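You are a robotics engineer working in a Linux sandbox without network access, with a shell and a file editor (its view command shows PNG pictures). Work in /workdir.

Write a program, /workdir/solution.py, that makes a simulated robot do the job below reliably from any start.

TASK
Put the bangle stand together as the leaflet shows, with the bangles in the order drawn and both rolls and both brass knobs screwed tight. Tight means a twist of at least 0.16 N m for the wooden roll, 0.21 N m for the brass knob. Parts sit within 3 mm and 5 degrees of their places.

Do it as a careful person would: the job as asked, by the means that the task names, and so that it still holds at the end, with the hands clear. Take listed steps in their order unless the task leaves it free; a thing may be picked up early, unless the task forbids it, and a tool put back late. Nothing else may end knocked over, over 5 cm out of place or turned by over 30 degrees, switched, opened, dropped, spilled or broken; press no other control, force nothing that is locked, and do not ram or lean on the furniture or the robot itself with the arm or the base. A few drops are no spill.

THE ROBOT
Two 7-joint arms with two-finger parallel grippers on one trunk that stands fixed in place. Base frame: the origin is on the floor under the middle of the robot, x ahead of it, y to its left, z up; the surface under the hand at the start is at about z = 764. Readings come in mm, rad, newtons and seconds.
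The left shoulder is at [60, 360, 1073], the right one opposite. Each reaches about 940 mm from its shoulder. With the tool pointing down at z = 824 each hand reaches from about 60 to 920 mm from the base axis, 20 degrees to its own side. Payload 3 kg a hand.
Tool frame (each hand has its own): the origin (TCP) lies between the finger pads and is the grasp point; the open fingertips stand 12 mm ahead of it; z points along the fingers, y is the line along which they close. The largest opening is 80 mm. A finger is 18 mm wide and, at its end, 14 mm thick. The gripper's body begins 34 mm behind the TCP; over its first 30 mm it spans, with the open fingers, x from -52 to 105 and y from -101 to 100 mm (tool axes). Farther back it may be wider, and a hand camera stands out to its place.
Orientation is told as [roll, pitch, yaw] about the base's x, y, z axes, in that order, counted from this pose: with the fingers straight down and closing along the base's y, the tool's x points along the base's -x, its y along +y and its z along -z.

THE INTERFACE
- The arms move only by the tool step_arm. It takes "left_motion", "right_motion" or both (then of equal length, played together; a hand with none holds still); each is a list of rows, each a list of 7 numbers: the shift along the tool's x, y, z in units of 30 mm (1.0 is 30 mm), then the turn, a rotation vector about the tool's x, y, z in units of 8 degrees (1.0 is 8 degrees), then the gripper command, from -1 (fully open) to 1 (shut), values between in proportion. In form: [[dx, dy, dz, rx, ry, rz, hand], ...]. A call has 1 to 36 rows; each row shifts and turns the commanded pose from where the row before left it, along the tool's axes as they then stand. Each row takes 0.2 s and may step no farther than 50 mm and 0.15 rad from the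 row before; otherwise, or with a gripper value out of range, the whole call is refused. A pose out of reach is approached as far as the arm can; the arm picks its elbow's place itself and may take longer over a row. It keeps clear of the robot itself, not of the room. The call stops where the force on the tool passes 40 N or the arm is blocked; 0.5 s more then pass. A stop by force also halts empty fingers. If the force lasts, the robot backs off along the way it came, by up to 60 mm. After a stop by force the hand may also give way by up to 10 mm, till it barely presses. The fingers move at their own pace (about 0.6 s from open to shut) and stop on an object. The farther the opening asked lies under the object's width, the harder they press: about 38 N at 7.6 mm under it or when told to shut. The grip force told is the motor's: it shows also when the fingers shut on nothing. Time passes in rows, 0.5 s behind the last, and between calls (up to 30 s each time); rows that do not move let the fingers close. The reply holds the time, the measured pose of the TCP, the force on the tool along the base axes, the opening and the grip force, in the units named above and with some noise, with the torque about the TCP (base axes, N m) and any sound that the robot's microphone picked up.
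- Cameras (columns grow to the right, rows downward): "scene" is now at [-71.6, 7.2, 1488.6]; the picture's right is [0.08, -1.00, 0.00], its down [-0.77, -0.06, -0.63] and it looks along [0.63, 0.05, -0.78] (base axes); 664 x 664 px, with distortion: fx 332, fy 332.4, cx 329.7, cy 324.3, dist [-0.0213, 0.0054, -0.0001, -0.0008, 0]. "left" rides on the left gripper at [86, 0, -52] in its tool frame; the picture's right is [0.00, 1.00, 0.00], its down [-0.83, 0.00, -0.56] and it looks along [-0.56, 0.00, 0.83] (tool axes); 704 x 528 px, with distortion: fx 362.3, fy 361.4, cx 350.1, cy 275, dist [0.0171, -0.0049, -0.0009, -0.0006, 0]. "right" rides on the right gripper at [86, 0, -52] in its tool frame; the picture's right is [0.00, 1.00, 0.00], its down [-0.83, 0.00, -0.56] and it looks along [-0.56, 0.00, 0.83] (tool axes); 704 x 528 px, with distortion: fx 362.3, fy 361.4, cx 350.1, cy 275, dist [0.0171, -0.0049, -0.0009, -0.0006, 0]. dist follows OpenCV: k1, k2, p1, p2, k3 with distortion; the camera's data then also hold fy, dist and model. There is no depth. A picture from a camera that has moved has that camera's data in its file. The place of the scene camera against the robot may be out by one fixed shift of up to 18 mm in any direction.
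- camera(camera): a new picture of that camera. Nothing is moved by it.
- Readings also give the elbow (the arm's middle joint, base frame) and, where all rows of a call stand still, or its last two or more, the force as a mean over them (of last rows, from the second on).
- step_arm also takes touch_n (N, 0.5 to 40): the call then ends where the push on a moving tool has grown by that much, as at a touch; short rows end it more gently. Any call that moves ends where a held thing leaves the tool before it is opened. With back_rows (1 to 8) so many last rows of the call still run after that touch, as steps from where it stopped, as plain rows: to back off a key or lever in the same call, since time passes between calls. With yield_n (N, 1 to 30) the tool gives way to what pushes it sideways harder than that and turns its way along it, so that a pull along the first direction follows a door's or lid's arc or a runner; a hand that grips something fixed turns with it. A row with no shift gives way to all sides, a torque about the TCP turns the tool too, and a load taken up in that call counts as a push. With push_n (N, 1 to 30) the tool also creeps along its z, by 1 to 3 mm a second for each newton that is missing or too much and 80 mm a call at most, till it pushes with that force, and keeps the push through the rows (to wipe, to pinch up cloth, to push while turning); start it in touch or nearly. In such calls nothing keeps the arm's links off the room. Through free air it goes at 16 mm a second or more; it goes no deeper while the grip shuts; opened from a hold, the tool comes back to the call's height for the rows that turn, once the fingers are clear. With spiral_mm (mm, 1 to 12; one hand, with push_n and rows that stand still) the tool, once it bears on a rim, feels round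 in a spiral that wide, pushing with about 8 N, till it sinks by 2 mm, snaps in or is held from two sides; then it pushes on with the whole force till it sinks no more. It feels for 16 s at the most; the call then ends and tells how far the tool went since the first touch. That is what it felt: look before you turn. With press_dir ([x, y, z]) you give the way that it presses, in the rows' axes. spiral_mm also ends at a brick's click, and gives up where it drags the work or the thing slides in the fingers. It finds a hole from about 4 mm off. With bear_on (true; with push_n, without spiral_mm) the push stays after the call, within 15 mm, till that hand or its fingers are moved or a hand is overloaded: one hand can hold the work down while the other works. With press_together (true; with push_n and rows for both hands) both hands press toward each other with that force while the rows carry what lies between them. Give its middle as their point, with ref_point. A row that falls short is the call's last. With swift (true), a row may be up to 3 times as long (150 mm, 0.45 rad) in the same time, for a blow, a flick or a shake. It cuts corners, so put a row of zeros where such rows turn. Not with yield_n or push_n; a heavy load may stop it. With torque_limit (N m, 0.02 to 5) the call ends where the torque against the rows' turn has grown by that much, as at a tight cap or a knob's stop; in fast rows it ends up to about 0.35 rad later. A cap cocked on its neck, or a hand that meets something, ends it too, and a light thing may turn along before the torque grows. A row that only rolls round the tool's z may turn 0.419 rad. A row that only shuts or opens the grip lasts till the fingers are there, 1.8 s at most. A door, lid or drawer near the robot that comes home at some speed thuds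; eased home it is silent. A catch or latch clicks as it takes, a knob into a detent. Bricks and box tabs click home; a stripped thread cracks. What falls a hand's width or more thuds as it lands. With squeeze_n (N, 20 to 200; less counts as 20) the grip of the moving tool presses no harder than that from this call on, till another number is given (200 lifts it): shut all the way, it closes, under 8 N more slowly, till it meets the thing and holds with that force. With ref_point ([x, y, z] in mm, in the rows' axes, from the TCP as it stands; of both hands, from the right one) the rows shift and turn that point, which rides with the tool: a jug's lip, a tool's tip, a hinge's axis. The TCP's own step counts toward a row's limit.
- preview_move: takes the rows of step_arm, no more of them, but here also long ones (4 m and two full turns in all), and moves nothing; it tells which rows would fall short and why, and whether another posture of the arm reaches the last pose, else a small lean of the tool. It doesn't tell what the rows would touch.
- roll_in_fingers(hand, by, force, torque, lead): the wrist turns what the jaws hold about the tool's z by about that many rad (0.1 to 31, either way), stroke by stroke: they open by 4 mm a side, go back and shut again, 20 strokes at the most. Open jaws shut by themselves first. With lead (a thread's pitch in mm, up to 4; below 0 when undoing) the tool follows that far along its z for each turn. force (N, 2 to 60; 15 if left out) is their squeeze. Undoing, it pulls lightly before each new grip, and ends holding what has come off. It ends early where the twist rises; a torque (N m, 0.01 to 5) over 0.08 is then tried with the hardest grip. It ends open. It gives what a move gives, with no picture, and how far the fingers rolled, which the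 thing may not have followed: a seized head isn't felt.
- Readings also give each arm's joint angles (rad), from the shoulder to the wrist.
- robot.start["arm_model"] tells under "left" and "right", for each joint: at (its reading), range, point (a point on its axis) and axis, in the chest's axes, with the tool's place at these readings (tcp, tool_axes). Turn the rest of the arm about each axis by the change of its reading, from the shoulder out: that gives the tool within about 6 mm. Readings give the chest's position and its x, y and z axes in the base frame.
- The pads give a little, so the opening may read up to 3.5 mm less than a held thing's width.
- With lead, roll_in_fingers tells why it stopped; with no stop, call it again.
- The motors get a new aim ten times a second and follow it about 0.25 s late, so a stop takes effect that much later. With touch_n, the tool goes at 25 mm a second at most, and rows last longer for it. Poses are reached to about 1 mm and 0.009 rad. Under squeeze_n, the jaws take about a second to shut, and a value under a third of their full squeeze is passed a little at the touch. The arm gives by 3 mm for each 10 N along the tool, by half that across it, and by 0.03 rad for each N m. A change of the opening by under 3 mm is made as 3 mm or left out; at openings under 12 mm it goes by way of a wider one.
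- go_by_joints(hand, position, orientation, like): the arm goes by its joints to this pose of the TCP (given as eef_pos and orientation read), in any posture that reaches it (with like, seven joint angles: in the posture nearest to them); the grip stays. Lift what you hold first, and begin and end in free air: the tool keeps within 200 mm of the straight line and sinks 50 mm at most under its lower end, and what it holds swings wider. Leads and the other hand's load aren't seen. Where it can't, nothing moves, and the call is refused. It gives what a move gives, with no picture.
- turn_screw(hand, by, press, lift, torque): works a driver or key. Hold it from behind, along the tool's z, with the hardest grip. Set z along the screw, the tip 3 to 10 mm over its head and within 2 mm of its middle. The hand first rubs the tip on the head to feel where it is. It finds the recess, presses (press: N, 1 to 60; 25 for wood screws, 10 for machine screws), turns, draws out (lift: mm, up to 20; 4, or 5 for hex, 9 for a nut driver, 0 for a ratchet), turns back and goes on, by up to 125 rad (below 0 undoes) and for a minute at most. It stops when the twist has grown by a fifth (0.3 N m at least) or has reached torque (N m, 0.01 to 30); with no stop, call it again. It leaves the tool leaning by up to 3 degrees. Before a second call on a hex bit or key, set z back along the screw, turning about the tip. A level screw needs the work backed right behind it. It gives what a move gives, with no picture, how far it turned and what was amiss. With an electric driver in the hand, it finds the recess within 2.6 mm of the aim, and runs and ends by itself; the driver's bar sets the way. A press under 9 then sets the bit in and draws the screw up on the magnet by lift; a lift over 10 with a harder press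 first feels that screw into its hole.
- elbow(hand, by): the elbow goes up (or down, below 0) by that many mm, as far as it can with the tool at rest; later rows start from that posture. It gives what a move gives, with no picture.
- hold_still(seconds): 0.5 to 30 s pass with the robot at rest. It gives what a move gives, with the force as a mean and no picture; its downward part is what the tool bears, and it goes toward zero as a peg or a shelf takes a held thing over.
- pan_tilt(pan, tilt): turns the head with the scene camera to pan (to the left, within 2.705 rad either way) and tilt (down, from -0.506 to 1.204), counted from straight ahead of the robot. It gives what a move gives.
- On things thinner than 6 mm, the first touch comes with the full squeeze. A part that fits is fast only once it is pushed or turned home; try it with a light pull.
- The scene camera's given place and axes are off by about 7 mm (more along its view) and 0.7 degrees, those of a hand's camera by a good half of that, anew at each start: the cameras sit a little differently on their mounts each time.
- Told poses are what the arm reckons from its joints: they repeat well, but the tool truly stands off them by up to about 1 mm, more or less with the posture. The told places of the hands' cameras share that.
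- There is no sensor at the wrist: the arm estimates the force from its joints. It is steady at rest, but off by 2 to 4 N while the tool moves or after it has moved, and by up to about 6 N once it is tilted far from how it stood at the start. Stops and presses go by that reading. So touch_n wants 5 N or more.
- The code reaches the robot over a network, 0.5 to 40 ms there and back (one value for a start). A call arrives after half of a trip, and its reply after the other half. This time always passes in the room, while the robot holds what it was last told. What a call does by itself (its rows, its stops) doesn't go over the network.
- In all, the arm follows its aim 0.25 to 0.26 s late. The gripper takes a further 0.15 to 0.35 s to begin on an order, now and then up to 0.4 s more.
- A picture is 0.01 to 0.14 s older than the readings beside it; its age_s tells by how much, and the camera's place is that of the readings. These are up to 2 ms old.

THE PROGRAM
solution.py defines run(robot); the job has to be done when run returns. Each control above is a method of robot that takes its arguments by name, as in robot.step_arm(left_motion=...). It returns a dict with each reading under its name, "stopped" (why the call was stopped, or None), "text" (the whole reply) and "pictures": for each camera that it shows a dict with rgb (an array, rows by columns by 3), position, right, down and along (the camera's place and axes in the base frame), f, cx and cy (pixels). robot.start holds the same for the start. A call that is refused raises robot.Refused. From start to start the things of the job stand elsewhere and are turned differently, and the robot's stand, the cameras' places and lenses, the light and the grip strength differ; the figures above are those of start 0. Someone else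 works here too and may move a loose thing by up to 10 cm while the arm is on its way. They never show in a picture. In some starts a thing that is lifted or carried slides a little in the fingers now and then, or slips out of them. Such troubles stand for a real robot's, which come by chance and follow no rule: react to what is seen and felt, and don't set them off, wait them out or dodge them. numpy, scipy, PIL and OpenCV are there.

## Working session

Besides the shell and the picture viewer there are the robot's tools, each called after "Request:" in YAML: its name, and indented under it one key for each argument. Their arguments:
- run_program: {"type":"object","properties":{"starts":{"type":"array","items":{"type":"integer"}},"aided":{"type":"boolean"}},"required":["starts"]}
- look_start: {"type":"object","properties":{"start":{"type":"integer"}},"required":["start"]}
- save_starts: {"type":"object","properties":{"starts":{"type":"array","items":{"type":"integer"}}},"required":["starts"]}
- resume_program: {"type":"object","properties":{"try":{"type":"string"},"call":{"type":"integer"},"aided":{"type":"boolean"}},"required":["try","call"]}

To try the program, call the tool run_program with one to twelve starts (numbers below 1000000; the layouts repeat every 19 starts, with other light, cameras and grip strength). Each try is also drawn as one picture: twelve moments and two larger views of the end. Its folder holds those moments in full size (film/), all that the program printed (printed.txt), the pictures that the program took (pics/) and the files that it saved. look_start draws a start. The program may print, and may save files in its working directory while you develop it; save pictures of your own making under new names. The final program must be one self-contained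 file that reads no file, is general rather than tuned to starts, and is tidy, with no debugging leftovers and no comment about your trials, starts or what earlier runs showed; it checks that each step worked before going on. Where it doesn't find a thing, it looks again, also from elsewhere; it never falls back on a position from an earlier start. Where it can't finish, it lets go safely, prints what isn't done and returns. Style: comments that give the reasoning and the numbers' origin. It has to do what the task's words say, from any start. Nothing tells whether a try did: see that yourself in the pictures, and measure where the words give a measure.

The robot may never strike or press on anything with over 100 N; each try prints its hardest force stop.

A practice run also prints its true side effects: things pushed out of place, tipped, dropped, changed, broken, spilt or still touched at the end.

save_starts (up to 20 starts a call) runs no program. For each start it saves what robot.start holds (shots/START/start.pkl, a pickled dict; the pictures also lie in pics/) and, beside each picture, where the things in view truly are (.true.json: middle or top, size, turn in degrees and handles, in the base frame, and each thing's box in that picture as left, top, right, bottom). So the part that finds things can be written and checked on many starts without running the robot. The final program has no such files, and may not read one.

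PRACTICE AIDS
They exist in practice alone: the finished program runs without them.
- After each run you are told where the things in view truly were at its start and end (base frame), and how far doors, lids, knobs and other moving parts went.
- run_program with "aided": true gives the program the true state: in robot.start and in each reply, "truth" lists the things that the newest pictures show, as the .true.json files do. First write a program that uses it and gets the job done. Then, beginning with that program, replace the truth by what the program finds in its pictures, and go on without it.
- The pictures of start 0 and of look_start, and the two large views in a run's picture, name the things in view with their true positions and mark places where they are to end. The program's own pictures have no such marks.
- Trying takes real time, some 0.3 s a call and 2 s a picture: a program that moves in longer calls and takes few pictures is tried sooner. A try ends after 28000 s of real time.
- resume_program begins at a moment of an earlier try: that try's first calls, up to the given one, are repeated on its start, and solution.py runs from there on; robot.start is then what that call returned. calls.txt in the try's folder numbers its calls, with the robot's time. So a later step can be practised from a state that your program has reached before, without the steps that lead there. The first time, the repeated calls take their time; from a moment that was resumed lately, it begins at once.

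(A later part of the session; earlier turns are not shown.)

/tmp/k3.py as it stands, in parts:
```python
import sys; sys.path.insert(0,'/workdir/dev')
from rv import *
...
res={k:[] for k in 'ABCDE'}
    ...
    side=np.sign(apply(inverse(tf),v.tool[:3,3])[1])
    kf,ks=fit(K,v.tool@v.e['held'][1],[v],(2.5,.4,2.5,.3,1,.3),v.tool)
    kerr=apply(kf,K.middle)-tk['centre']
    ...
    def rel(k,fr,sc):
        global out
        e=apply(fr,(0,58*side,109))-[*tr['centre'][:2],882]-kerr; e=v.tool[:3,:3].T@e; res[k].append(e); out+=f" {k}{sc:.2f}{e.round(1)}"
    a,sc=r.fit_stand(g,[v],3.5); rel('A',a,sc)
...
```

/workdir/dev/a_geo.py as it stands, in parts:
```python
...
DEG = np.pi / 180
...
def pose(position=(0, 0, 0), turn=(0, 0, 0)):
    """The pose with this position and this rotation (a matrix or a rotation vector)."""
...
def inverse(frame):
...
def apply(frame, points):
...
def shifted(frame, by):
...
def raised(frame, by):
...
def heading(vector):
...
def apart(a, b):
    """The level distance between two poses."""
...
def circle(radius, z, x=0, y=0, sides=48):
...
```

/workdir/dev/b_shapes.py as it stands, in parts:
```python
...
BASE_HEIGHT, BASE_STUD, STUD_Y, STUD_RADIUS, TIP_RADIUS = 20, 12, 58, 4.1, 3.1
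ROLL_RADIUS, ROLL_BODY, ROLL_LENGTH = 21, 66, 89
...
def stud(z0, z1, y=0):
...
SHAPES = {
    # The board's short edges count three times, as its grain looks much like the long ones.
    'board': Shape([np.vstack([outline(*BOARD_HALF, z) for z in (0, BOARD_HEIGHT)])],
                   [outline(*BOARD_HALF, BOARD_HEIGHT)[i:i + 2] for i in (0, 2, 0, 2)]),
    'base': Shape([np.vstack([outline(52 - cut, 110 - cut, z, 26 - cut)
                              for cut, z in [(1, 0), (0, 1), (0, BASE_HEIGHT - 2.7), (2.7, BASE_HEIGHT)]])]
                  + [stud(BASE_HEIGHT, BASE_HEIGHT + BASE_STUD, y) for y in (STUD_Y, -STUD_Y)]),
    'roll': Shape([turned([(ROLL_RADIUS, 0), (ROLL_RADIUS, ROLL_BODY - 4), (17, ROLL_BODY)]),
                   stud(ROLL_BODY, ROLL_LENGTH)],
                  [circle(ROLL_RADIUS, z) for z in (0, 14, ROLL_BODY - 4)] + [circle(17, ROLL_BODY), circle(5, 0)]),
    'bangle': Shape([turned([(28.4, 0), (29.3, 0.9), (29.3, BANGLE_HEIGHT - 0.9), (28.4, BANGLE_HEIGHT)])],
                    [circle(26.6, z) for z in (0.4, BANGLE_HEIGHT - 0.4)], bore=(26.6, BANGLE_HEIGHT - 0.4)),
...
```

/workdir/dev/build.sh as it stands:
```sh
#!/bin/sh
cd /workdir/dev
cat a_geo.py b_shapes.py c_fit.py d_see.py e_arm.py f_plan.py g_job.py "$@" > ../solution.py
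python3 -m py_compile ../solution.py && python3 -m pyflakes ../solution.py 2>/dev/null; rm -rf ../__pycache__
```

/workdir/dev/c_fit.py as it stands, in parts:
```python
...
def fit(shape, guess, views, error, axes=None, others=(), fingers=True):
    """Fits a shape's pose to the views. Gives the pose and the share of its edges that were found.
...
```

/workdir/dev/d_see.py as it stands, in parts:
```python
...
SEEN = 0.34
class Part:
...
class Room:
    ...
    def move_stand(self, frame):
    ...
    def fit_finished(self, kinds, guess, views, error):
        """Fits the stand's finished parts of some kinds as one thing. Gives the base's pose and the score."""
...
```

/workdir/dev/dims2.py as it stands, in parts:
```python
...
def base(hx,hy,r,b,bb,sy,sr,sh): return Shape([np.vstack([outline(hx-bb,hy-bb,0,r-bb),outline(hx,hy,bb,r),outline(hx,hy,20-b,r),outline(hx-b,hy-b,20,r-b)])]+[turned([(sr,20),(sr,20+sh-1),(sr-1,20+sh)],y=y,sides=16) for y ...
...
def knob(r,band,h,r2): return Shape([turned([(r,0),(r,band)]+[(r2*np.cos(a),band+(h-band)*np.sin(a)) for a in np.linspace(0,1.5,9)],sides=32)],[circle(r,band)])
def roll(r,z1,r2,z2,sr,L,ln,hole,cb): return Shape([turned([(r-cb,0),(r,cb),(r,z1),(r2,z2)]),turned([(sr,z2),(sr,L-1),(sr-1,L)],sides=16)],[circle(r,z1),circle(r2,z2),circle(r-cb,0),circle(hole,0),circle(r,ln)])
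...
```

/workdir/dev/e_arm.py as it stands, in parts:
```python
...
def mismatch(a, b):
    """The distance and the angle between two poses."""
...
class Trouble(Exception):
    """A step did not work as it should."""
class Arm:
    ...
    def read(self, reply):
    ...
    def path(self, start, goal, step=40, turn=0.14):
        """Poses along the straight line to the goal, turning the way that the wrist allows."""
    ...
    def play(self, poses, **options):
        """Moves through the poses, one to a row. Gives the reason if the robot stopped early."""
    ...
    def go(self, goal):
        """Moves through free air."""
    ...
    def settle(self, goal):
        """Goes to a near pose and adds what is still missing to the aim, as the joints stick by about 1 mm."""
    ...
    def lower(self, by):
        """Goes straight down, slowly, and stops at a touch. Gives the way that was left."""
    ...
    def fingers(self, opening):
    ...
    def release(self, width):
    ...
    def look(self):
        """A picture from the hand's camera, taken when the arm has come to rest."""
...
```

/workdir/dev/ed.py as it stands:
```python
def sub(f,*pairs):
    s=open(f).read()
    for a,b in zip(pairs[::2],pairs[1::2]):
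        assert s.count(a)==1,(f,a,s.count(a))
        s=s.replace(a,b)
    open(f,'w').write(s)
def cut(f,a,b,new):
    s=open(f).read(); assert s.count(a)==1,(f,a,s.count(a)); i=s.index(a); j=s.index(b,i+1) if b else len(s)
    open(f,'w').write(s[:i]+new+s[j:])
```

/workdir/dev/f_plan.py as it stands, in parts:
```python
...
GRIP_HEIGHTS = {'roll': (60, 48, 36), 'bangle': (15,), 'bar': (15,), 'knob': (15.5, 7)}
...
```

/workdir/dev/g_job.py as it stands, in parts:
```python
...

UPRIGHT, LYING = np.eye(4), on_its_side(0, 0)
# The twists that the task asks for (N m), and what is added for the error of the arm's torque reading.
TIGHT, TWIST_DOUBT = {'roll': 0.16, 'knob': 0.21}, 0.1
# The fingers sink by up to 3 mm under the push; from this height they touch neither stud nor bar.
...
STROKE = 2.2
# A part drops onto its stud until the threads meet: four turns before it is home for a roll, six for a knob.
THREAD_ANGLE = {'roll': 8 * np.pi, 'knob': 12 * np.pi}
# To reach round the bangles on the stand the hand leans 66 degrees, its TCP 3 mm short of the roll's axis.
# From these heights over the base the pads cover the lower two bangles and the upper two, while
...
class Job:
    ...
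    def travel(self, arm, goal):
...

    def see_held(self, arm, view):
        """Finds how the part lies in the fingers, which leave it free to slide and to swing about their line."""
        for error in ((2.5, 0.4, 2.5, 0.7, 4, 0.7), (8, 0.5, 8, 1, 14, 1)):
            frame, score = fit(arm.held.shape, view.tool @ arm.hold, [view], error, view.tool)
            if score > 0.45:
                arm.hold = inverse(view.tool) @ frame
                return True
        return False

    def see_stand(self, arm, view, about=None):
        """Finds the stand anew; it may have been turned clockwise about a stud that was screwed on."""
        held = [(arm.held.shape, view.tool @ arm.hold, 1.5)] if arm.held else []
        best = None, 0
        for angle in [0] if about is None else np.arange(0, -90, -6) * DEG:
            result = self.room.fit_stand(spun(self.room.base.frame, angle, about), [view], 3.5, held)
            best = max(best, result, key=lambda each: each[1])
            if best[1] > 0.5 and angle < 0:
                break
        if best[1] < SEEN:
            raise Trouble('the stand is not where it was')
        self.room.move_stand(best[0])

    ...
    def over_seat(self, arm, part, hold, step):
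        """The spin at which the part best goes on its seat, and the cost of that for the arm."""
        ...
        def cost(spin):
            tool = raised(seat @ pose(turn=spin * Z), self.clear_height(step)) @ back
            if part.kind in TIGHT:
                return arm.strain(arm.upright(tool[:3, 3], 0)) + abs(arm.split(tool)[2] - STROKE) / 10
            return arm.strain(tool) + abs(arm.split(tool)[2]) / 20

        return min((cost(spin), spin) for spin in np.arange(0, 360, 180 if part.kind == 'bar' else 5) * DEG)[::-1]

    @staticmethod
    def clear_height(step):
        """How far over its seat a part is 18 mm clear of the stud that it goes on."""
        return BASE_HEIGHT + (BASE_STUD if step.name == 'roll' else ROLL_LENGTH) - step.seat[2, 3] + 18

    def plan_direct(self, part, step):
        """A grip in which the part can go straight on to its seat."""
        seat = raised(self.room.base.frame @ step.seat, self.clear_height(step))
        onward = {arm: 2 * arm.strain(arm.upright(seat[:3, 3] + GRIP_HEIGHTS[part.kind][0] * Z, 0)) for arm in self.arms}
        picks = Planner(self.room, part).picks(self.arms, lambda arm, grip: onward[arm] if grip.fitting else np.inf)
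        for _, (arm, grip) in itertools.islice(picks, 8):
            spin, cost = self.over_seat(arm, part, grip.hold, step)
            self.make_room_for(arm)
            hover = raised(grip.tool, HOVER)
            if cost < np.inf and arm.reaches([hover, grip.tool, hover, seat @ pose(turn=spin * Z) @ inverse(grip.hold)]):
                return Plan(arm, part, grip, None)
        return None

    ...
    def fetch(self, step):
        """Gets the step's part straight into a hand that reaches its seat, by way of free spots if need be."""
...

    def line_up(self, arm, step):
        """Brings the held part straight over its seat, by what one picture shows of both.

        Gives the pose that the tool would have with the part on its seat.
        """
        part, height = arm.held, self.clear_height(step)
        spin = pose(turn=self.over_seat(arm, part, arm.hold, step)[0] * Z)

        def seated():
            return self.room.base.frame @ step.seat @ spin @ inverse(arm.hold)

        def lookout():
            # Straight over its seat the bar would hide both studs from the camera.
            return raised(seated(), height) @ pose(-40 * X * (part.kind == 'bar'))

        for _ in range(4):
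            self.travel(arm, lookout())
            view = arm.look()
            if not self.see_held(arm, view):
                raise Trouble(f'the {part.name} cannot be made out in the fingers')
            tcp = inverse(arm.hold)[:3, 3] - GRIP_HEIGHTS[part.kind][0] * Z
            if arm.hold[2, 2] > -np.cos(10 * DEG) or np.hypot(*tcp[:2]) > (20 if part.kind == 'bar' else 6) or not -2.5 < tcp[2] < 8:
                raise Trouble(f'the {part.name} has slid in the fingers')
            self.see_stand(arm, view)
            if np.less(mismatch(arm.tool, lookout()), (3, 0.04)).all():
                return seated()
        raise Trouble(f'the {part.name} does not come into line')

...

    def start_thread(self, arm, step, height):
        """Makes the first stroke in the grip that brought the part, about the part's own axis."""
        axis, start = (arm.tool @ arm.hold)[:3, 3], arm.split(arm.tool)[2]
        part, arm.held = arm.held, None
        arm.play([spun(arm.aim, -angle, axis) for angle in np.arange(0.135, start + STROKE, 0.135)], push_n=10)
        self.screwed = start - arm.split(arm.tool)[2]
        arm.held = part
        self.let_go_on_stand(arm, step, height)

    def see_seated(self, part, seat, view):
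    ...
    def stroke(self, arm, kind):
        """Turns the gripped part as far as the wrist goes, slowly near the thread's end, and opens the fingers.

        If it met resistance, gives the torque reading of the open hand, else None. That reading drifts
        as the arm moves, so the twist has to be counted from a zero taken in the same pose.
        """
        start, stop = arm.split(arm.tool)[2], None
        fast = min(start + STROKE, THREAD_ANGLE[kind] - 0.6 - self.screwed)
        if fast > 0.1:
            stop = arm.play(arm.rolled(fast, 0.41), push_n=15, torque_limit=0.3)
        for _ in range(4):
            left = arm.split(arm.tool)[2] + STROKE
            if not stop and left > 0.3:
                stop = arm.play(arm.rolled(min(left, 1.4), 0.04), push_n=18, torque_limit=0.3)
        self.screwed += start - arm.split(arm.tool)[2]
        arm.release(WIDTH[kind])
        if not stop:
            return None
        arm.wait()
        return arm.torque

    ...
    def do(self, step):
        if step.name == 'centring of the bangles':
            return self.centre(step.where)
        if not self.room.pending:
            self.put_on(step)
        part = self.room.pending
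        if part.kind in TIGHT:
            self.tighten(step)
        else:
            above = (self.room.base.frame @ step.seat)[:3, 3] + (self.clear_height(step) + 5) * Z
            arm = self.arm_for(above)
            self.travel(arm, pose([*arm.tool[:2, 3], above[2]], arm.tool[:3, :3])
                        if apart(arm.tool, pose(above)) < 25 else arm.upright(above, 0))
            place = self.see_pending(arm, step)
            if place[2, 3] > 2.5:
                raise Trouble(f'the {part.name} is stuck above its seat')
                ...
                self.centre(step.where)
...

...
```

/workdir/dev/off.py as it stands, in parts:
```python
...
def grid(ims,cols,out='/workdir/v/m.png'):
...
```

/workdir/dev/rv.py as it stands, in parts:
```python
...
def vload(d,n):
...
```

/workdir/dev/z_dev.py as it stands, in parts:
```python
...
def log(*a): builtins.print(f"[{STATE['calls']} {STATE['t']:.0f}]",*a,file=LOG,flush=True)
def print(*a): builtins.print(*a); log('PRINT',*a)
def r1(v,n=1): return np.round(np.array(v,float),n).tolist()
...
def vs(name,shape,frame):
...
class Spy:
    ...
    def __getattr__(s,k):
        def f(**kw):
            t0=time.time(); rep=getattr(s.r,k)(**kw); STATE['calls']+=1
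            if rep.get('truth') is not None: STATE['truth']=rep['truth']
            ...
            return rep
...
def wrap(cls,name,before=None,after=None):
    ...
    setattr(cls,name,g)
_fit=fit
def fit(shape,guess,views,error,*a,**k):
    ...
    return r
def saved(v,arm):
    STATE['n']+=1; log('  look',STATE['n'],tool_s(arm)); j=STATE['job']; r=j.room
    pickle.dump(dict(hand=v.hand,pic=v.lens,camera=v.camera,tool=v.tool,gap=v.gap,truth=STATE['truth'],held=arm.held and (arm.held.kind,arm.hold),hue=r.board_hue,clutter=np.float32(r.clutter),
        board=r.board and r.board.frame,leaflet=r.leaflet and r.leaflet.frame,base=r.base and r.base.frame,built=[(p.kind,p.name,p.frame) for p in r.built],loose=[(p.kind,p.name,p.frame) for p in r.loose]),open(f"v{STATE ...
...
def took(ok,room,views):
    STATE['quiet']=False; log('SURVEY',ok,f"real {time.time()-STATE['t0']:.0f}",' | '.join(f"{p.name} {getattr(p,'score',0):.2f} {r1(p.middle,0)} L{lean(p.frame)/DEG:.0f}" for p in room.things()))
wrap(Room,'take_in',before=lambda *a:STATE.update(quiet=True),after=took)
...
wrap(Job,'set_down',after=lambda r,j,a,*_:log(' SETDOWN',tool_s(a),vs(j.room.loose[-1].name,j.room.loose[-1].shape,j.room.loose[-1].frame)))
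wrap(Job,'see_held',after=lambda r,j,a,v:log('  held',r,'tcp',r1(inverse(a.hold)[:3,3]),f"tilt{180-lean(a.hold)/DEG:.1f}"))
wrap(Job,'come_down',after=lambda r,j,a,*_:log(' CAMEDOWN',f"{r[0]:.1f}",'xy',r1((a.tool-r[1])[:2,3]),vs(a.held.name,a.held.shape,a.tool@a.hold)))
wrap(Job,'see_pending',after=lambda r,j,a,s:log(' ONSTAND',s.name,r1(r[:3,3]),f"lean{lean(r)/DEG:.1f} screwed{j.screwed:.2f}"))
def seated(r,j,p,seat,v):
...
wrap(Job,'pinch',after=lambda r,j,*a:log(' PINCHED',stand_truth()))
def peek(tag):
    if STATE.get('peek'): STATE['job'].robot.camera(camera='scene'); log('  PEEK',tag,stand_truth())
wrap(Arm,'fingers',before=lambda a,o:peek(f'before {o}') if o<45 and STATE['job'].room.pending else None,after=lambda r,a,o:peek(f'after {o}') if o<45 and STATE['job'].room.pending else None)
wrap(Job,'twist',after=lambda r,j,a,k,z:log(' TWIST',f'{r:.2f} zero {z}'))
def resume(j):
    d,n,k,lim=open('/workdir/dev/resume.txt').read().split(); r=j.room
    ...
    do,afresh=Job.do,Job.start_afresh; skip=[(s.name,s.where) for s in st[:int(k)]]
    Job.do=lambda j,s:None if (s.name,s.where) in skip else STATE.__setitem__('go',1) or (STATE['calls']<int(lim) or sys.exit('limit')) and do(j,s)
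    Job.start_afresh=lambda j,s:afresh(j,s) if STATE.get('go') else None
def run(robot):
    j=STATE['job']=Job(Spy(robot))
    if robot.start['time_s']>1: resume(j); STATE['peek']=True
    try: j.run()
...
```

```bash
cd /workdir/dev; export OMP_NUM_THREADS=1 OPENBLAS_NUM_THREADS=1; python3 - <<'E'
import sys; sys.path.insert(0,'/workdir/dev')
from ed import *
sub('b_shapes.py',
"""                  + [stud(BASE_HEIGHT, BASE_HEIGHT + BASE_STUD, y) for y in (STUD_Y, -STUD_Y)]),""",
"""                  + [stud(BASE_HEIGHT, BASE_HEIGHT + BASE_STUD, y) for y in (STUD_Y, -STUD_Y)],
                  [circle(TIP_RADIUS, BASE_HEIGHT + BASE_STUD, y=y) for y in (STUD_Y, -STUD_Y)]),""",
"""[circle(ROLL_RADIUS, z) for z in (0, 14, ROLL_BODY - 4)] + [circle(17, ROLL_BODY), circle(5, 0)]),""",
"""[circle(ROLL_RADIUS, z) for z in (0, 14, ROLL_BODY - 4)]
                  + [circle(5, 0), circle(17, ROLL_BODY), circle(TIP_RADIUS, ROLL_LENGTH)]),""")
sub('/tmp/k3.py',"res[k].append(e); out+=f\" {k}{sc:.2f}{e.round(1)}\"","e=np.r_[e,e[0]+1.39*e[2]]; res[k].append(e); out+=f\" {k}{sc:.2f}{e.round(1)}\"",
"kf,ks=fit(K,v.tool@v.e['held'][1],[v],(2.5,.4,2.5,.3,1,.3),v.tool)",
"h=v.e['held'][1]\n    if tk['tilt']>1: continue\n    kf,ks=fit(K,pose(apply(v.tool@h,(0,0,0))),[v],(2.5,.4,2.5,.2,.2,.2),v.tool)")
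E
python3 /tmp/k3.py
```

```text
01123 59 l kerr[-0.3 -0.4 -0.9] A0.72[-0.6 -0.2  0.6  0.3] B0.64[-0.4 -0.2  0.3  0. ] C0.71[-0.5 -0.1  1.2  1.2]
01123 72 r kerr[-0.7 -0.6 -0.8] A0.65[ 0.5 -0.2  0.5  1.2] B0.69[ 1.2 -0.4 -0.7  0.2] C0.69[0.2 0.4 1.3 2. ]
01128 61 l kerr[ 1.2  2.5 -1.7] A0.68[ 1.3  0.9 -0.1  1.2] B0.62[ 2.1  0.7 -1.2  0.5] C0.69[ 0.9  1.1 -0.1  0.7]
01128 76 r kerr[-1.6 -0.8 -2.3] A0.65[ 1.3 -0.3 -0.7  0.3] B0.59[ 1.5 -0.2 -1.1  0. ] C0.68[ 0.3 -0.5 -0.2  0.1]
01133 67 l kerr[ 0.2  1.  -1.2] A0.72[ 0.1 -0.8  0.1  0.2] B0.76[ 0.6 -0.9 -0.7 -0.3] C0.70[-0.  -0.   0.5  0.6]
01426 32 l kerr[ 0.3  0.3 -1.3] A0.72[-0.1 -0.1  1.   1.3] B0.76[ 0.6 -0.3 -0.2  0.4] C0.72[ 0.5 -0.1  1.4  2.3]
01426 45 r kerr[ 0.8 -0.8  1.7] A0.60[0.6 0.2 1.3 2.4] B0.62[ 2.3  0.  -1.   0.8] C0.64[-0.3 -1.1  1.5  1.8]
01426 55 r kerr[ 1.4 -0.9  1.5] A0.59[0.1 0.5 1.1 1.6] B0.67[ 1.5  0.5 -1.1 -0. ] C0.65[-1.1 -0.7  1.6  1.1]
01426 65 r kerr[ 1.1 -0.8  1.4] A0.58[ 1.  -0.   0.9  2.3] B0.55[ 2.4  0.1 -1.1  0.8] C0.63[-0.  -1.1  1.1  1.5]
01426 76 r kerr[ 0.4 -1.1  1.1] A0.63[ 0.8 -1.3  1.9  3.4] B0.51[ 2.9 -0.4 -1.   1.5] C0.67[ 1.2 -1.3  1.5  3.2]
01426 78 r kerr[ 0.8 -0.8  1.2] A0.57[ 1.  -0.8  1.9  3.6] B0.46[ 2.1 -0.2 -0.7  1.2] C0.66[ 1.  -0.8  1.8  3.6]
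01426 83 r kerr[ 0.1 -0.8  1.5] A0.55[ 1.3 -0.6  1.5  3.4] B0.51[ 2.5 -0.3 -0.1  2.3] C0.67[ 0.9 -1.   2.   3.8]
01426 90 r kerr[ 0.9 -0.7  1.2] A0.62[ 0.5 -0.8  2.   3.3] B0.56[ 2.2 -0.3 -0.8  1.1] C0.68[ 0.5 -1.1  1.6  2.8]
01426 103 r kerr[ 0.5 -0.8  1.3] A0.59[1.  0.4 0.5 1.7] B0.57[ 2.1  0.2 -1.4  0.2] C0.66[1.7 0.1 1.1 3.2]
01426 113 r kerr[ 0.9 -1.4  1.6] A0.59[ 0.3 -0.6  2.   3.1] B0.46[ 1.3  0.  -0.1  1.2] C0.64[ 0.4 -0.4  2.   3.2]
A [ 0.6 -0.2  1.   2. ] [0.6 0.5 0.8 1.2]
B [ 1.7 -0.1 -0.7  0.7] [0.9 0.4 0.5 0.7]
C [ 0.4 -0.4  1.2  2.1] [0.7 0.6 0.7 1.1]
```

```bash
cd /workdir/dev; cat > /tmp/e2.py <<'E'
import sys; sys.path.insert(0,'/workdir/dev')
from ed import *
f='g_job.py'
sub(f,
"""# A part drops onto its stud until the threads meet: four turns before it is home for a roll, six for a knob.
THREAD_ANGLE = {'roll': 8 * np.pi, 'knob': 12 * np.pi}
""",
"""# A part sinks on its stud until the threads meet: four turns before it is home for a roll, six for a knob.
PITCH, TURNS = 1.25, {'roll': 4, 'knob': 6}
# From so far to either side of a seat the camera sees the studs past the held part and the fingers.
ASIDE = {'roll': 35, 'bangle': 15, 'bar': 66, 'knob': 30}
# A hole finds its stud from about 2 mm off. After a miss the aim is moved about, in the tool's x and y.
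AIMS = [(0, 0, 0), (-1.5, 0, 0), (1.5, 0, 0), (0, 1.5, 0), (0, -1.5, 0)]
""",
"THREAD_ANGLE[kind] - 0.6","2 * np.pi * TURNS[kind] - 0.6")
sub(f,"""

UPRIGHT, LYING =""","""

def stud_tip(step):
    \"\"\"How far the stud that a step's part goes on stands over that part's seat.\"\"\"
    return BASE_HEIGHT + (BASE_STUD if step.name == 'roll' else ROLL_LENGTH) - step.seat[2, 3]


# A held part is carried this far over the stud's tip.
CLEAR = 18
UPRIGHT, LYING =""")
cut(f,"    @staticmethod\n    def clear_height","    def plan_direct","")
cut(f,"    def see_held","    def see_stand",'''    def see_held(self, arm, view, felt=False):
        """Finds how the part lies in the fingers, which leave it free to slide and to swing about their line.

        If it is felt how far the part sticks out, that is left as it is.
        """
        part, guess = arm.held, view.tool @ arm.hold
        for slide, swing in ((2.5, 4), (8, 14)):
            shifts = slide, 0.4, 0.05 if felt and slide < 8 else slide
            frame, score = fit(part.shape, guess, [view], (*shifts, 0.7, swing, 0.7), view.tool)
            if part.kind == 'knob' and mismatch(guess, frame)[1] < 5 * DEG:
                # A knob is so round that a swing of a few degrees is as likely an error of the fit.
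                frame, score = fit(part.shape, guess, [view], (*shifts, 0.1, 0.1, 0.1), view.tool)
            if score > 0.45:
                arm.hold = inverse(view.tool) @ frame
                view.riding.append((part.shape, frame, 1.5))
                return True
        return False

''')
sub(f,"        held = [(arm.held.shape, view.tool @ arm.hold, 1.5)] if arm.held else []\n","",
"[view], 3.5, held)","[view], 3.5)",
"def see_stand(self, arm, view, about=None)","def see_stand(self, view, about=None)")
cut(f,"    def line_up","    def start_thread",'''    def seated(self, arm, step):
        """The tool's pose with the held part on its seat."""
        return self.room.base.frame @ step.seat @ inverse(arm.hold)

    def check_held(self, arm, felt=False):
        """Takes a picture and makes sure that the part is still held as it has to be for fitting."""
        part, view = arm.held, arm.look()
        if not self.see_held(arm, view, felt):
            raise Trouble(f'the {part.name} cannot be made out in the fingers')
        tcp = inverse(arm.hold)[:3, 3] - GRIP_HEIGHTS[part.kind][0] * Z
        if arm.hold[2, 2] > -np.cos(12 * DEG) or np.hypot(*tcp[:2]) > (20 if part.kind == 'bar' else 6) or not -3 < tcp[2] < 8:
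            raise Trouble(f'the {part.name} has slid in the fingers')
        return view

    def line_up(self, arm, step):
        """Finds the held part and its stud in pictures from either side, which together tell the depth."""
        kind, views = arm.held.kind, []
        lookouts = [pose(side * ASIDE[kind] * Y) for side in (1, -1)]
        for lookout in sorted(lookouts, key=lambda each: apart(self.seated(arm, step) @ each, arm.tool)):
            self.travel(arm, raised(self.seated(arm, step), stud_tip(step) + CLEAR) @ lookout)
            views.append(self.check_held(arm))
            self.see_stand(views[-1])
        # The arm's reckoning of its height is off by up to 2 mm, so here the stand's height is left free.
        frame, score = self.room.fit_finished(('base', 'roll') if kind == 'roll' else ('roll',), self.room.base.frame,
                                              views, (1.5, 1.5, 2, 0.1, 0.1, 1))
        if score > SEEN:
            self.room.move_stand(frame)
        self.travel(arm, raised(self.seated(arm, step), stud_tip(step) + CLEAR))

    def feel_tip(self, arm, step):
        """Touches the stud with the part's flat underside, beside the hole, to learn how far it sticks out.

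        The pictures tell that to about 2 mm, but a knob sinks only 3.5 mm until its thread begins.
        """
        on_tip = raised(self.seated(arm, step), stud_tip(step))
        arm.settle(raised(on_tip, 6) @ pose(8 * Y))
        touched = arm.lower(14)
        more = arm.tool[2, 3] - on_tip[2, 3]
        arm.go(raised(arm.tool, 6))
        if not touched or abs(more) > 4.5:
            raise Trouble(f'the stud for the {step.name} is not where it is seen')
        arm.hold = shifted(arm.hold, more * Z)

    def come_down(self, arm, step, aim, depth):
        """Lowers the held part until it touches, or to a depth under the stud's tip. Gives how deep it got."""
        threaded = step.name in TIGHT
        if threaded:
            self.feel_tip(arm, step)
        self.check_held(arm, threaded)
        on_tip = raised(self.seated(arm, step), stud_tip(step)) @ pose(aim)
        arm.settle(raised(on_tip, 4))
        arm.lower(4 + depth)
        if threaded:
            # A steady push lets the chamfers find each other.
            arm.play([arm.aim] * 4, push_n=10)
        return on_tip[2, 3] - arm.tool[2, 3]

    def let_go_on_stand(self, arm, step, height=0):
        part = arm.held
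        arm.release(arm.taken.width)
        part.frame = raised(self.room.base.frame @ step.seat, height)
        self.room.built.append(part)
        self.room.pending = part

    def put_on(self, step):
        """Fetches the step's part and leaves it on the stand."""
        arm = self.fetch(step)
        kind, tip = arm.held.kind, stud_tip(step)
        step = step._replace(seat=step.seat @ pose(turn=self.over_seat(arm, arm.held, arm.hold, step)[0] * Z))
        if kind in TIGHT:
            depth, enough = tip, 0.57 * (tip - PITCH * TURNS[kind])
        elif kind == 'bar':
            depth, enough = tip + 4, tip - 4
        else:
            # The palm would meet the stud, so a bangle falls the last 2 to 4 cm, guided by the roll.
            depth = 29 + GRIP_HEIGHTS['bangle'][0]
            enough = depth - 3
        for aim in AIMS:
            self.line_up(arm, step)
            sunk = self.come_down(arm, step, aim, depth)
            if sunk > enough:
                return self.start_thread(arm, step) if kind in TIGHT else self.let_go_on_stand(arm, step)
            arm.go(raised(arm.tool, sunk + CLEAR))
        raise Trouble(f'the {step.name} does not go onto its stud')

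''')
sub(f,"def start_thread(self, arm, step, height):","def start_thread(self, arm, step):",
"        self.let_go_on_stand(arm, step, height)\n","        self.let_go_on_stand(arm, step, PITCH * (TURNS[part.kind] - self.screwed / (2 * np.pi)))\n")
s=open(f).read()
s=s.replace("self.clear_height(step) + 5","stud_tip(step) + CLEAR + 5").replace("self.clear_height(step)","stud_tip(step) + CLEAR").replace("self.see_stand(arm, ","self.see_stand(")
open(f,'w').write(s)

z='z_dev.py'
cut(z,"_fit=fit","def saved",'''_fit=fit; NAMES={}
_ss=stand_shape
def stand_shape(kinds):
    s=_ss(kinds); NAMES[id(s)]='+'.join(kinds); return s
def fit(shape,guess,views,error,*a,**k):
    r=_fit(shape,guess,views,error,*a,**k)
    if len(views)<=2 and not STATE.get('quiet'):
        n=[n for n,s in SHAPES.items() if s is shape]; tag=NAMES.get(id(shape),'')
        n=n or ['base']*bool(tag)
        if n: shape=SHAPES[n[0]]; log(f"    fit{len(views)} {tag} {r[1]:.2f} moved{r1(apply(r[0],shape.middle)-apply(guess,shape.middle))} {mismatch(guess,r[0])[1]/DEG:.1f}deg",vs(n[0],shape,r[0]),f"hd{heading(r[0][:3,1])/DEG-90:.1f}" if n[0] in('base','bar') else '')
    return r
''')
sub(z,"after=lambda r,j,a,v:log('  held'","after=lambda r,j,a,v,*_:log('  held'")
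cut(z,"wrap(Job,'come_down'","wrap(Job,'see_pending'",'''wrap(Job,'come_down',after=lambda r,j,a,s,aim,d:log(' CAMEDOWN',f"sunk {r:.1f}",'aim',aim[:2],'xy',r1((inverse(j.seated(a,s))@a.tool)[:2,3]),vs(a.held.name,a.held.shape,a.tool@a.hold),'|',vs('roll' if s.name!='roll' else 'base',SHAPES['roll' if s.name!='roll' else 'base'],j.room.base.frame@pose((0,s.seat[1,3] or 58,20)) if s.name!='roll' else j.room.base.frame)))
wrap(Job,'feel_tip',before=lambda j,a,s:STATE.update(hz=a.hold[2,3]),after=lambda r,j,a,s:log(' FELT',f"{a.hold[2,3]-STATE['hz']:.1f}"))
''')
cut(z,"def peek","wrap(Job,'twist'","")
sub(z,"resume(j); STATE['peek']=True","resume(j)",
"            t0=time.time(); rep=","            if STATE['calls']>STATE.get('limit',1500) or STATE.get('troubles',0)>=STATE.get('most',5): log('LIMIT'); sys.exit('limit')\n            t0=time.time(); rep=",
"def print(*a): builtins.print(*a); log('PRINT',*a)","def print(*a): builtins.print(*a); log('PRINT',*a); STATE['troubles']=STATE.get('troubles',0)+str(a[0]).startswith('Trying')",
" or (STATE['calls']<int(lim) or sys.exit('limit')) and do(j,s)"," or do(j,s)",
"; r=j.room\n    for i in range(1,int(n)+1):","; r=j.room; STATE['limit']=int(lim)\n    for i in range(1,int(n)+1):",
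"{getattr(p,'score',0):.2f} ","")
E
python3 /tmp/e2.py; ./build.sh z_dev.py; grep -n "clear_height\|THREAD_ANGLE" *.py | grep -v "^t[0-9]"; cat t14.py; cat t15.py
```

```text
# offline planner test with an ideal robot and no pictures
from off import *
g=load('a_geo','b_shapes','c_fit','d_see','e_arm','f_plan','g_job'); globals().update({k:v for k,v in g.items() if not k.startswith('__')})
class Fake:
    class Refused(Exception): pass
    def __init__(s):
        s.T={'left':pointing_down((620,248,1047)),'right':pointing_down((614,-240,1042))}; s.gap={'left':80,'right':80}; s.sq={'left':0,'right':0}; s.n=0; s.rows=0; s.start=s.rep()
    def rep(s,stop=None):
        r={'stopped':stop,'text':'ok'}
        for h,T in s.T.items():
            r[h+'_eef_pos']=T[:3,3]; r[h+'_orientation']=Rotation.from_matrix((T@inverse(DOWN))[:3,:3]).as_euler('xyz'); r[h+'_finger_gap']=s.gap[h]; r[h+'_gripper_force']=s.sq[h]; r[h+'_torque']=[0,0,0]
        return r
    def step_arm(s,**k):
        h='left' if 'left_motion' in k else 'right'; s.n+=1
        assert 1<=len(k[h+'_motion'])<=36
        for r in k[h+'_motion']:
            r=np.array(r); s.rows+=1
            assert np.linalg.norm(r[:3])*30<=50,r
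            a=np.linalg.norm(r[3:6])*8*DEG
            assert a<=0.15 or (a<=0.419 and np.abs(r[:5]).max()<1e-9),r
            s.T[h]=s.T[h]@pose(r[:3]*30,r[3:6]*8*DEG); s.gap[h]=(1-r[6])*40
        return s.rep()
    def preview_move(s,**k): return {'text':'ok'}
def r1(v,n=0): return np.round(np.array(v,float),n).tolist()
def tool_s(arm,T):
    sw,yaw,roll=arm.split(T); return f"{arm.name[0]}{r1(T[:3,3])} sw{r1(sw[:2]/DEG,0)} roll{roll:.1f} st{arm.strain(T):.1f}"
Arm.look=lambda s:None
Arm.holds=lambda s,p:True
Job.inspect=lambda *a:None
Job.see_held=lambda *a:True
Job.see_stand=lambda *a:None
Job.tighten=lambda *a:None
Job.see_on_stand=lambda *a:np.eye(4)
def survey(j):
    d=pickle.load(open(D+'/room.pk','rb')); r=j.room
    if r.board: raise SystemExit('trouble')
    for a in j.arms: a.go(a.rest)
    r.board,r.leaflet,r.base=[Part(k,d[k]) for k in('board','leaflet','base')]; r.clutter=d['clutter']
    for k,n,f in d['loose']:
        p=Part(k,f); p.name=n; r.loose.append(p)
Job.survey=survey
_take=Job.take
def take(j,arm,part,tool):
    grip,tool=tool,tool.tool
    print('  take',part.name,r1(part.middle),f'L{lean(part.frame)/DEG:.0f}',tool_s(arm,tool),grip[2:4],f'cpu{time.process_time()-t0:.0f}'); _take(j,arm,part,grip)
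Job.take=take
_sd=Job.set_down
def sd(j,arm,step,st):
    _sd(j,arm,step,st); p=j.room.loose[-1]; print('    set',r1(p.middle),f'L{lean(p.frame)/DEG:.0f}',tool_s(arm,raised(arm.tool,-HOVER)))
Job.set_down=sd
for D in sorted(glob.glob('/workdir/runs/009_*'))[int(sys.argv[1]):int(sys.argv[2])]:
    print(D); t0=time.process_time(); f=Fake()
    try: Job(f).run()
    except SystemExit as e: print(e)
    print('calls',f.n,'rows',f.rows,f'cpu {time.process_time()-t0:.0f}',flush=True)
from rv import *
import re
def surveys(d):
    looks=[]
    for l in open(f'/workdir/runs/{d}/log.txt'):
        m=re.search(r' look (\d+)',l)
        if m: looks.append(int(m[1]))
        if ' SURVEY ' in l: yield looks[-4:]
def rep(room,V):
    TT=[t for v in V for t in v.truth or []]; o=[]
    for p in [room.board]+room.things():
        c=apply(p.frame,[96.5,0,0] if p.kind=='leaflet' else p.shape.middle)
        e=min([np.linalg.norm(c[:2]-t['centre'][:2]) for t in TT if t['name'].endswith(p.name)]+[99])
        o.append(f"{p.name[:4]} {getattr(p,'score',0):.2f}/{e:.0f}"[:].replace('0.','.')+(f"L{lean(p.frame)/DEG:.0f}" if lean(p.frame)>.05 else ''))
    return ' '.join(o)
if __name__=='__main__':
  _f=Room.fit_stand
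  for d in sys.argv[2:]:
    for i,ns in enumerate(list(surveys(d))[:int(sys.argv[1])]):
        V=[vload(d,n) for n in ns]; room=roomof(V[-1]); S=[]; t0=time.time()
        if i and '98' in d: room.base=None
        def f(*a): r=_f(*a); S.append(r[1]); return r
        Room.fit_stand=f
        ok=room.take_in(V); print(d[-3:],ns[0],ok,f'{time.time()-t0:.0f}s',np.sort(S)[::-1][:4].round(2),rep(room,V),flush=True)
        if i==0: pickle.dump(dict(board=room.board.frame,leaflet=room.leaflet.frame,base=room.base.frame,loose=[(p.kind,p.name,p.frame) for p in room.loose],clutter=room.clutter,hue=room.board_hue),open(f'/workdir/runs/{d}/room.pk','wb'))
```

```bash
cd /workdir/dev; export OMP_NUM_THREADS=1 OPENBLAS_NUM_THREADS=1; python3 - <<'E'
import sys; sys.path.insert(0,'/workdir/dev')
from ed import *
sub('t14.py',"Job.see_on_stand=lambda *a:np.eye(4)\n","Job.see_pending=lambda *a:np.eye(4)\nJob.check_held=lambda *a:None\nJob.feel_tip=lambda *a:None\nRoom.fit_finished=lambda *a:(None,0)\nJob.see_seated=lambda *a:np.eye(4)\n",
"    r.board,r.leaflet,r.base=[Part(k,d[k]) for k in('board','leaflet','base')]; r.clutter=d['clutter']\n","    r.board,r.leaflet,r.base=[Part(k,d[k]) for k in('board','leaflet','base')]; r.clutter=d['clutter']; j.home=r.base.frame\n")
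E
ls /workdir/runs/009_*/room.pk; (python3 t14.py 0 4 > /tmp/o1.txt 2>&1 &  python3 t14.py 4 8 > /tmp/o2.txt 2>&1; wait); grep -v "bangle \[" /tmp/o1.txt /tmp/o2.txt -h | cut -c1-150
```

```text
/workdir/runs/009_start100/room.pk
/workdir/runs/009_start101/room.pk
/workdir/runs/009_start103/room.pk
/workdir/runs/009_start110/room.pk
/workdir/runs/009_start95/room.pk
/workdir/runs/009_start96/room.pk
/workdir/runs/009_start97/room.pk
/workdir/runs/009_start98/room.pk
/workdir/runs/009_start100
  take roll [825.0, 169.0, 794.0] L90 l[818.0, 156.0, 794.0] sw[39.0, -22.0] roll-0.1 st0.4 (53, 42) cpu4
    set [465.0, 172.0, 797.0] L0 l[465.0, 172.0, 808.0] sw[-45.0, -0.0] roll-1.2 st0.2
  take roll [465.0, 172.0, 797.0] L0 l[465.0, 172.0, 824.0] sw[0.0, 0.0] roll-0.4 st0.0 (53, 42) cpu5
  take roll [930.0, -126.0, 784.0] L90 r[920.0, -138.0, 793.0] sw[46.0, -39.0] roll-2.6 st2.0 (77, 66) cpu9
    set [541.0, -132.0, 794.0] L90 r[541.0, -132.0, 808.0] sw[0.0, 0.0] roll-1.0 st0.0
  take roll [541.0, -132.0, 794.0] L90 r[545.0, -146.0, 794.0] sw[43.0, 12.0] roll-1.6 st0.1 (53, 42) cpu13
    set [544.0, -98.0, 806.0] L0 r[544.0, -98.0, 817.0] sw[43.0, 12.0] roll1.5 st0.1
  take roll [544.0, -98.0, 806.0] L0 r[544.0, -98.0, 833.0] sw[0.0, -0.0] roll0.6 st0.0 (53, 42) cpu14
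  take bar [783.0, 14.0, 778.0] L0 l[783.0, 14.0, 789.0] sw[-15.0, -0.0] roll-0.6 st0.6 (43, 32) cpu20
    set [544.0, -158.0, 779.0] L0 l[544.0, -158.0, 786.0] sw[-15.0, 0.0] roll-0.2 st0.0
  take bar [544.0, -158.0, 779.0] L0 l[544.0, -158.0, 788.0] sw[0.0, 0.0] roll0.0 st0.0 (43, 32) cpu21
  take knob [755.0, 272.0, 784.0] L0 l[755.0, 272.0, 788.0] sw[0.0, -0.0] roll-0.7 st0.0 (39, 28) cpu21
  take knob [754.0, -228.0, 784.0] L0 r[754.0, -228.0, 788.0] sw[-0.0, -0.0] roll-1.0 st0.0 (39, 28) cpu22
calls 285 rows 1571 cpu 24
/workdir/runs/009_start101
  take roll [765.0, 34.0, 793.0] L90 l[768.0, 32.0, 793.0] sw[-0.0, -0.0] roll0.5 st0.6 (53, 42) cpu5
    set [495.0, 196.0, 794.0] L90 l[495.0, 193.0, 790.0] sw[-0.0, -0.0] roll-0.4 st0.0
  take roll [495.0, 196.0, 794.0] L90 l[495.0, 181.0, 794.0] sw[45.0, -0.0] roll0.5 st0.0 (53, 42) cpu9
    set [720.0, 80.0, 806.0] L0 l[720.0, 80.0, 817.0] sw[-45.0, -0.0] roll-1.3 st0.0
  take roll [720.0, 80.0, 806.0] L0 l[720.0, 80.0, 833.0] sw[0.0, -0.0] roll-0.4 st0.0 (53, 42) cpu10
  take roll [698.0, -15.0, 792.0] L90 r[697.0, -13.0, 792.0] sw[-0.0, -0.0] roll0.7 st0.0 (53, 42) cpu15
    set [722.0, -142.0, 794.0] L90 r[722.0, -139.0, 790.0] sw[0.0, 0.0] roll0.7 st0.0
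  take roll [722.0, -142.0, 794.0] L90 r[719.0, -127.0, 794.0] sw[-43.0, -12.0] roll-0.2 st0.0 (53, 42) cpu19
    set [734.0, -40.0, 806.0] L0 r[734.0, -40.0, 817.0] sw[45.0, 0.0] roll1.2 st0.0
  take roll [734.0, -40.0, 806.0] L0 r[734.0, -40.0, 833.0] sw[0.0, 0.0] roll0.3 st0.1 (53, 42) cpu20
  take bar [785.0, 204.0, 778.0] L0 l[767.0, 206.0, 788.0] sw[0.0, -0.0] roll-0.7 st0.0 (80, 32) cpu24
  take knob [705.0, 270.0, 784.0] L0 l[705.0, 270.0, 788.0] sw[0.0, -0.0] roll-0.7 st0.0 (39, 28) cpu25
  take knob [704.0, -231.0, 784.0] L0 r[704.0, -231.0, 788.0] sw[-0.0, -0.0] roll-1.0 st0.0 (39, 28) cpu25
calls 282 rows 1510 cpu 26
/workdir/runs/009_start103
  take roll [798.0, 113.0, 793.0] L90 l[799.0, 110.0, 793.0] sw[-13.0, -8.0] roll-0.1 st0.1 (53, 42) cpu4
    set [594.0, 95.0, 794.0] L90 l[594.0, 92.0, 790.0] sw[-15.0, 0.0] roll-0.6 st0.0
  take roll [594.0, 95.0, 794.0] L90 l[594.0, 80.0, 794.0] sw[45.0, -0.0] roll0.5 st0.0 (53, 42) cpu8
    set [595.0, -231.0, 806.0] L0 l[595.0, -231.0, 817.0] sw[-45.0, -0.0] roll-0.6 st0.1
  take roll [595.0, -231.0, 806.0] L0 r[595.0, -231.0, 833.0] sw[-0.0, -0.0] roll-1.0 st0.0 (53, 42) cpu9
  take roll [867.0, -212.0, 794.0] L90 r[859.0, -215.0, 809.0] sw[10.0, -28.0] roll-0.5 st0.0 (77, 66) cpu14
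    set [607.0, -280.0, 794.0] L90 r[607.0, -280.0, 808.0] sw[0.0, 0.0] roll-0.7 st0.0
  take roll [607.0, -280.0, 794.0] L90 r[611.0, -295.0, 794.0] sw[43.0, 12.0] roll-1.3 st0.0 (53, 42) cpu18
    set [715.0, -381.0, 806.0] L0 r[715.0, -381.0, 817.0] sw[39.0, -22.0] roll1.1 st0.0
  take roll [715.0, -381.0, 806.0] L0 r[715.0, -381.0, 833.0] sw[0.0, -0.0] roll0.3 st0.0 (53, 42) cpu19
    set [595.0, -216.0, 780.0] L0 l[595.0, -216.0, 784.0] sw[0.0, 0.0] roll-0.1 st0.8
  take bar [865.0, -83.0, 778.0] L0 r[850.0, -141.0, 789.0] sw[14.0, -4.0] roll0.5 st1.0 (43, 32) cpu26
    set [595.0, -261.0, 779.0] L0 r[595.0, -321.0, 786.0] sw[15.0, 0.0] roll1.0 st0.0
  take bar [595.0, -261.0, 779.0] L0 r[595.0, -261.0, 788.0] sw[-0.0, 0.0] roll0.6 st0.0 (43, 32) cpu27
  take knob [804.0, 169.0, 784.0] L0 l[804.0, 169.0, 788.0] sw[-0.0, -0.0] roll1.0 st0.4 (39, 28) cpu27
  take knob [805.0, -331.0, 784.0] L0 r[805.0, -331.0, 788.0] sw[-0.0, -0.0] roll-0.8 st0.1 (39, 28) cpu28
calls 309 rows 1698 cpu 30
/workdir/runs/009_start110
  take roll [624.0, 99.0, 794.0] L90 l[639.0, 100.0, 794.0] sw[-3.0, 30.0] roll-2.2 st0.5 (53, 42) cpu4
    set [684.0, 106.0, 806.0] L0 l[684.0, 106.0, 817.0] sw[52.0, -30.0] roll0.3 st0.0
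  take roll [684.0, 106.0, 806.0] L0 l[684.0, 106.0, 833.0] sw[0.0, -0.0] roll-0.9 st0.0 (53, 42) cpu5
Trying again, as no grip fits the roll.
trouble
calls 27 rows 206 cpu 5
/workdir/runs/009_start95
  take roll [735.0, 258.0, 794.0] L90 l[732.0, 259.0, 794.0] sw[-0.0, -0.0] roll0.7 st0.0 (53, 42) cpu8
    set [712.0, 225.0, 794.0] L90 l[714.0, 227.0, 790.0] sw[-0.0, -0.0] roll-1.1 st0.0
  take roll [712.0, 225.0, 794.0] L90 l[720.0, 238.0, 794.0] sw[-26.0, 15.0] roll-1.7 st0.2 (53, 42) cpu11
    set [493.0, 235.0, 806.0] L0 l[493.0, 235.0, 817.0] sw[52.0, -30.0] roll0.2 st0.0
  take roll [493.0, 235.0, 806.0] L0 l[493.0, 235.0, 833.0] sw[-0.0, 0.0] roll-1.0 st0.0 (53, 42) cpu12
  take roll [759.0, -104.0, 794.0] L90 l[744.0, -107.0, 794.0] sw[9.0, -44.0] roll-0.9 st0.2 (53, 42) cpu15
    set [763.0, 235.0, 806.0] L0 l[763.0, 235.0, 817.0] sw[-45.0, 0.0] roll-1.5 st0.1
  take roll [763.0, 235.0, 806.0] L0 l[763.0, 235.0, 833.0] sw[0.0, 0.0] roll-0.6 st0.0 (53, 42) cpu16
  take bar [713.0, 70.0, 779.0] L0 l[713.0, 70.0, 788.0] sw[0.0, -0.0] roll-0.4 st0.0 (43, 32) cpu20
  take knob [703.0, 320.0, 784.0] L0 l[703.0, 320.0, 788.0] sw[0.0, -0.0] roll-0.7 st0.0 (39, 28) cpu21
  take knob [703.0, -180.0, 783.0] L0 r[703.0, -180.0, 788.0] sw[-0.0, -0.0] roll-1.1 st0.0 (39, 28) cpu21
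calls 272 rows 1460 cpu 23
/workdir/runs/009_start96
  take roll [678.0, 167.0, 794.0] L90 l[669.0, 156.0, 794.0] sw[35.0, -29.0] roll-0.3 st0.0 (53, 42) cpu4
    set [669.0, 111.0, 806.0] L0 l[669.0, 111.0, 817.0] sw[-45.0, 0.0] roll-1.3 st0.0
  take roll [669.0, 111.0, 806.0] L0 l[669.0, 111.0, 833.0] sw[-0.0, 0.0] roll-0.4 st0.0 (53, 42) cpu5
  take roll [715.0, -165.0, 793.0] L90 r[722.0, -178.0, 793.0] sw[40.0, 21.0] roll-1.2 st0.1 (53, 42) cpu7
    set [684.0, -129.0, 806.0] L0 r[684.0, -129.0, 817.0] sw[43.0, 12.0] roll1.6 st0.1
  take roll [684.0, -129.0, 806.0] L0 r[684.0, -129.0, 833.0] sw[0.0, -0.0] roll0.7 st0.0 (53, 42) cpu8
  take bar [678.0, 1.0, 778.0] L0 r[678.0, 1.0, 788.0] sw[0.0, -0.0] roll-0.5 st0.0 (43, 32) cpu13
  take knob [654.0, 272.0, 784.0] L0 l[654.0, 272.0, 788.0] sw[0.0, -0.0] roll0.9 st0.0 (39, 28) cpu14
  take knob [654.0, -229.0, 784.0] L0 r[654.0, -229.0, 788.0] sw[-0.0, -0.0] roll-1.0 st0.0 (39, 28) cpu15
calls 258 rows 1426 cpu 17
/workdir/runs/009_start97
  take roll [784.0, 80.0, 793.0] L90 l[759.0, 69.0, 793.0] sw[18.0, -41.0] roll-0.9 st0.1 (53, 42) cpu4
    set [766.0, 90.0, 806.0] L0 l[766.0, 90.0, 829.0] sw[-43.0, -12.0] roll-0.9 st0.0
  take roll [766.0, 90.0, 806.0] L0 l[766.0, 90.0, 833.0] sw[0.0, 0.0] roll-0.2 st0.2 (53, 42) cpu5
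  take roll [776.0, -243.0, 790.0] L90 r[764.0, -252.0, 790.0] sw[19.0, -23.0] roll0.0 st0.1 (53, 42) cpu7
    set [510.0, -255.0, 806.0] L0 r[510.0, -255.0, 817.0] sw[52.0, 30.0] roll-0.9 st0.0
  take roll [510.0, -255.0, 806.0] L0 r[510.0, -255.0, 833.0] sw[-0.0, -0.0] roll-1.0 st0.0 (53, 42) cpu8
  take bar [720.0, -66.0, 777.0] L0 r[720.0, -66.0, 788.0] sw[0.0, -0.0] roll0.1 st0.0 (43, 32) cpu12
  take knob [706.0, 220.0, 783.0] L0 l[706.0, 220.0, 788.0] sw[0.0, -0.0] roll1.0 st0.0 (39, 28) cpu12
  take knob [705.0, -280.0, 784.0] L0 r[705.0, -280.0, 788.0] sw[-0.0, -0.0] roll-0.9 st0.0 (39, 28) cpu13
calls 255 rows 1463 cpu 14
/workdir/runs/009_start98
  take roll [720.0, 246.0, 794.0] L90 l[722.0, 243.0, 794.0] sw[-13.0, -7.0] roll-0.3 st0.0 (53, 42) cpu7
    set [444.0, 196.0, 794.0] L90 l[444.0, 193.0, 790.0] sw[-15.0, 0.0] roll-0.7 st0.1
  take roll [444.0, 196.0, 794.0] L90 l[444.0, 181.0, 794.0] sw[45.0, 0.0] roll0.5 st0.0 (53, 42) cpu12
    set [669.0, 154.0, 806.0] L0 l[669.0, 154.0, 817.0] sw[-39.0, 22.0] roll-1.9 st0.3
  take roll [669.0, 154.0, 806.0] L0 l[669.0, 154.0, 833.0] sw[0.0, -0.0] roll-1.0 st0.0 (53, 42) cpu13
  take roll [653.0, -146.0, 806.0] L0 r[653.0, -146.0, 833.0] sw[-0.0, 0.0] roll-1.1 st0.0 (53, 42) cpu14
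  take bar [692.0, -11.0, 777.0] L0 l[692.0, -11.0, 788.0] sw[0.0, -0.0] roll-0.6 st0.0 (43, 32) cpu18
  take knob [654.0, 270.0, 784.0] L0 l[654.0, 270.0, 788.0] sw[0.0, -0.0] roll-0.6 st0.0 (39, 28) cpu19
  take knob [653.0, -231.0, 783.0] L0 r[653.0, -231.0, 788.0] sw[-0.0, -0.0] roll-1.0 st0.0 (39, 28) cpu19
calls 261 rows 1401 cpu 21
```

```bash
cd /workdir/dev; cat > /tmp/l15.py <<'E'
import sys; sys.path.insert(0,'/workdir/dev')
from rv import *
ims=[]
for n in (1,2,3,4):
    v=vload('009_start110',n); ims.append(np.ascontiguousarray(v.lens['rgb'][::-1,::-1,::-1]))
grid(ims,2)
T={}
for n in (1,2,3,4):
    for t in vload('009_start110',n).truth: T[t['name'],tuple(t['centre'])]=t
for t in T.values(): print(t)
E
python3 /tmp/l15.py
```

```text
Traceback (most recent call last):
  File "/tmp/l15.py", line 5, in <module>
    v=vload('009_start110',n); ims.append(np.ascontiguousarray(v.lens['rgb'][::-1,::-1,::-1]))
  File "/workdir/dev/rv.py", line 5, in vload
    e=pickle.load(open(f'/workdir/runs/{d}/v{n:03}.pkl','rb')); v=View(e['hand'],e['pic'],e['camera'],e['tool'],e['gap']); v.truth=e['truth']; v.e=e; return v
                  ~~~~^^^^^^^^^^^^^^^^^^^^^^^^^^^^^^^^^^^^^^^
FileNotFoundError: [Errno 2] No such file or directory: '/workdir/runs/009_start110/v001.pkl'
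```

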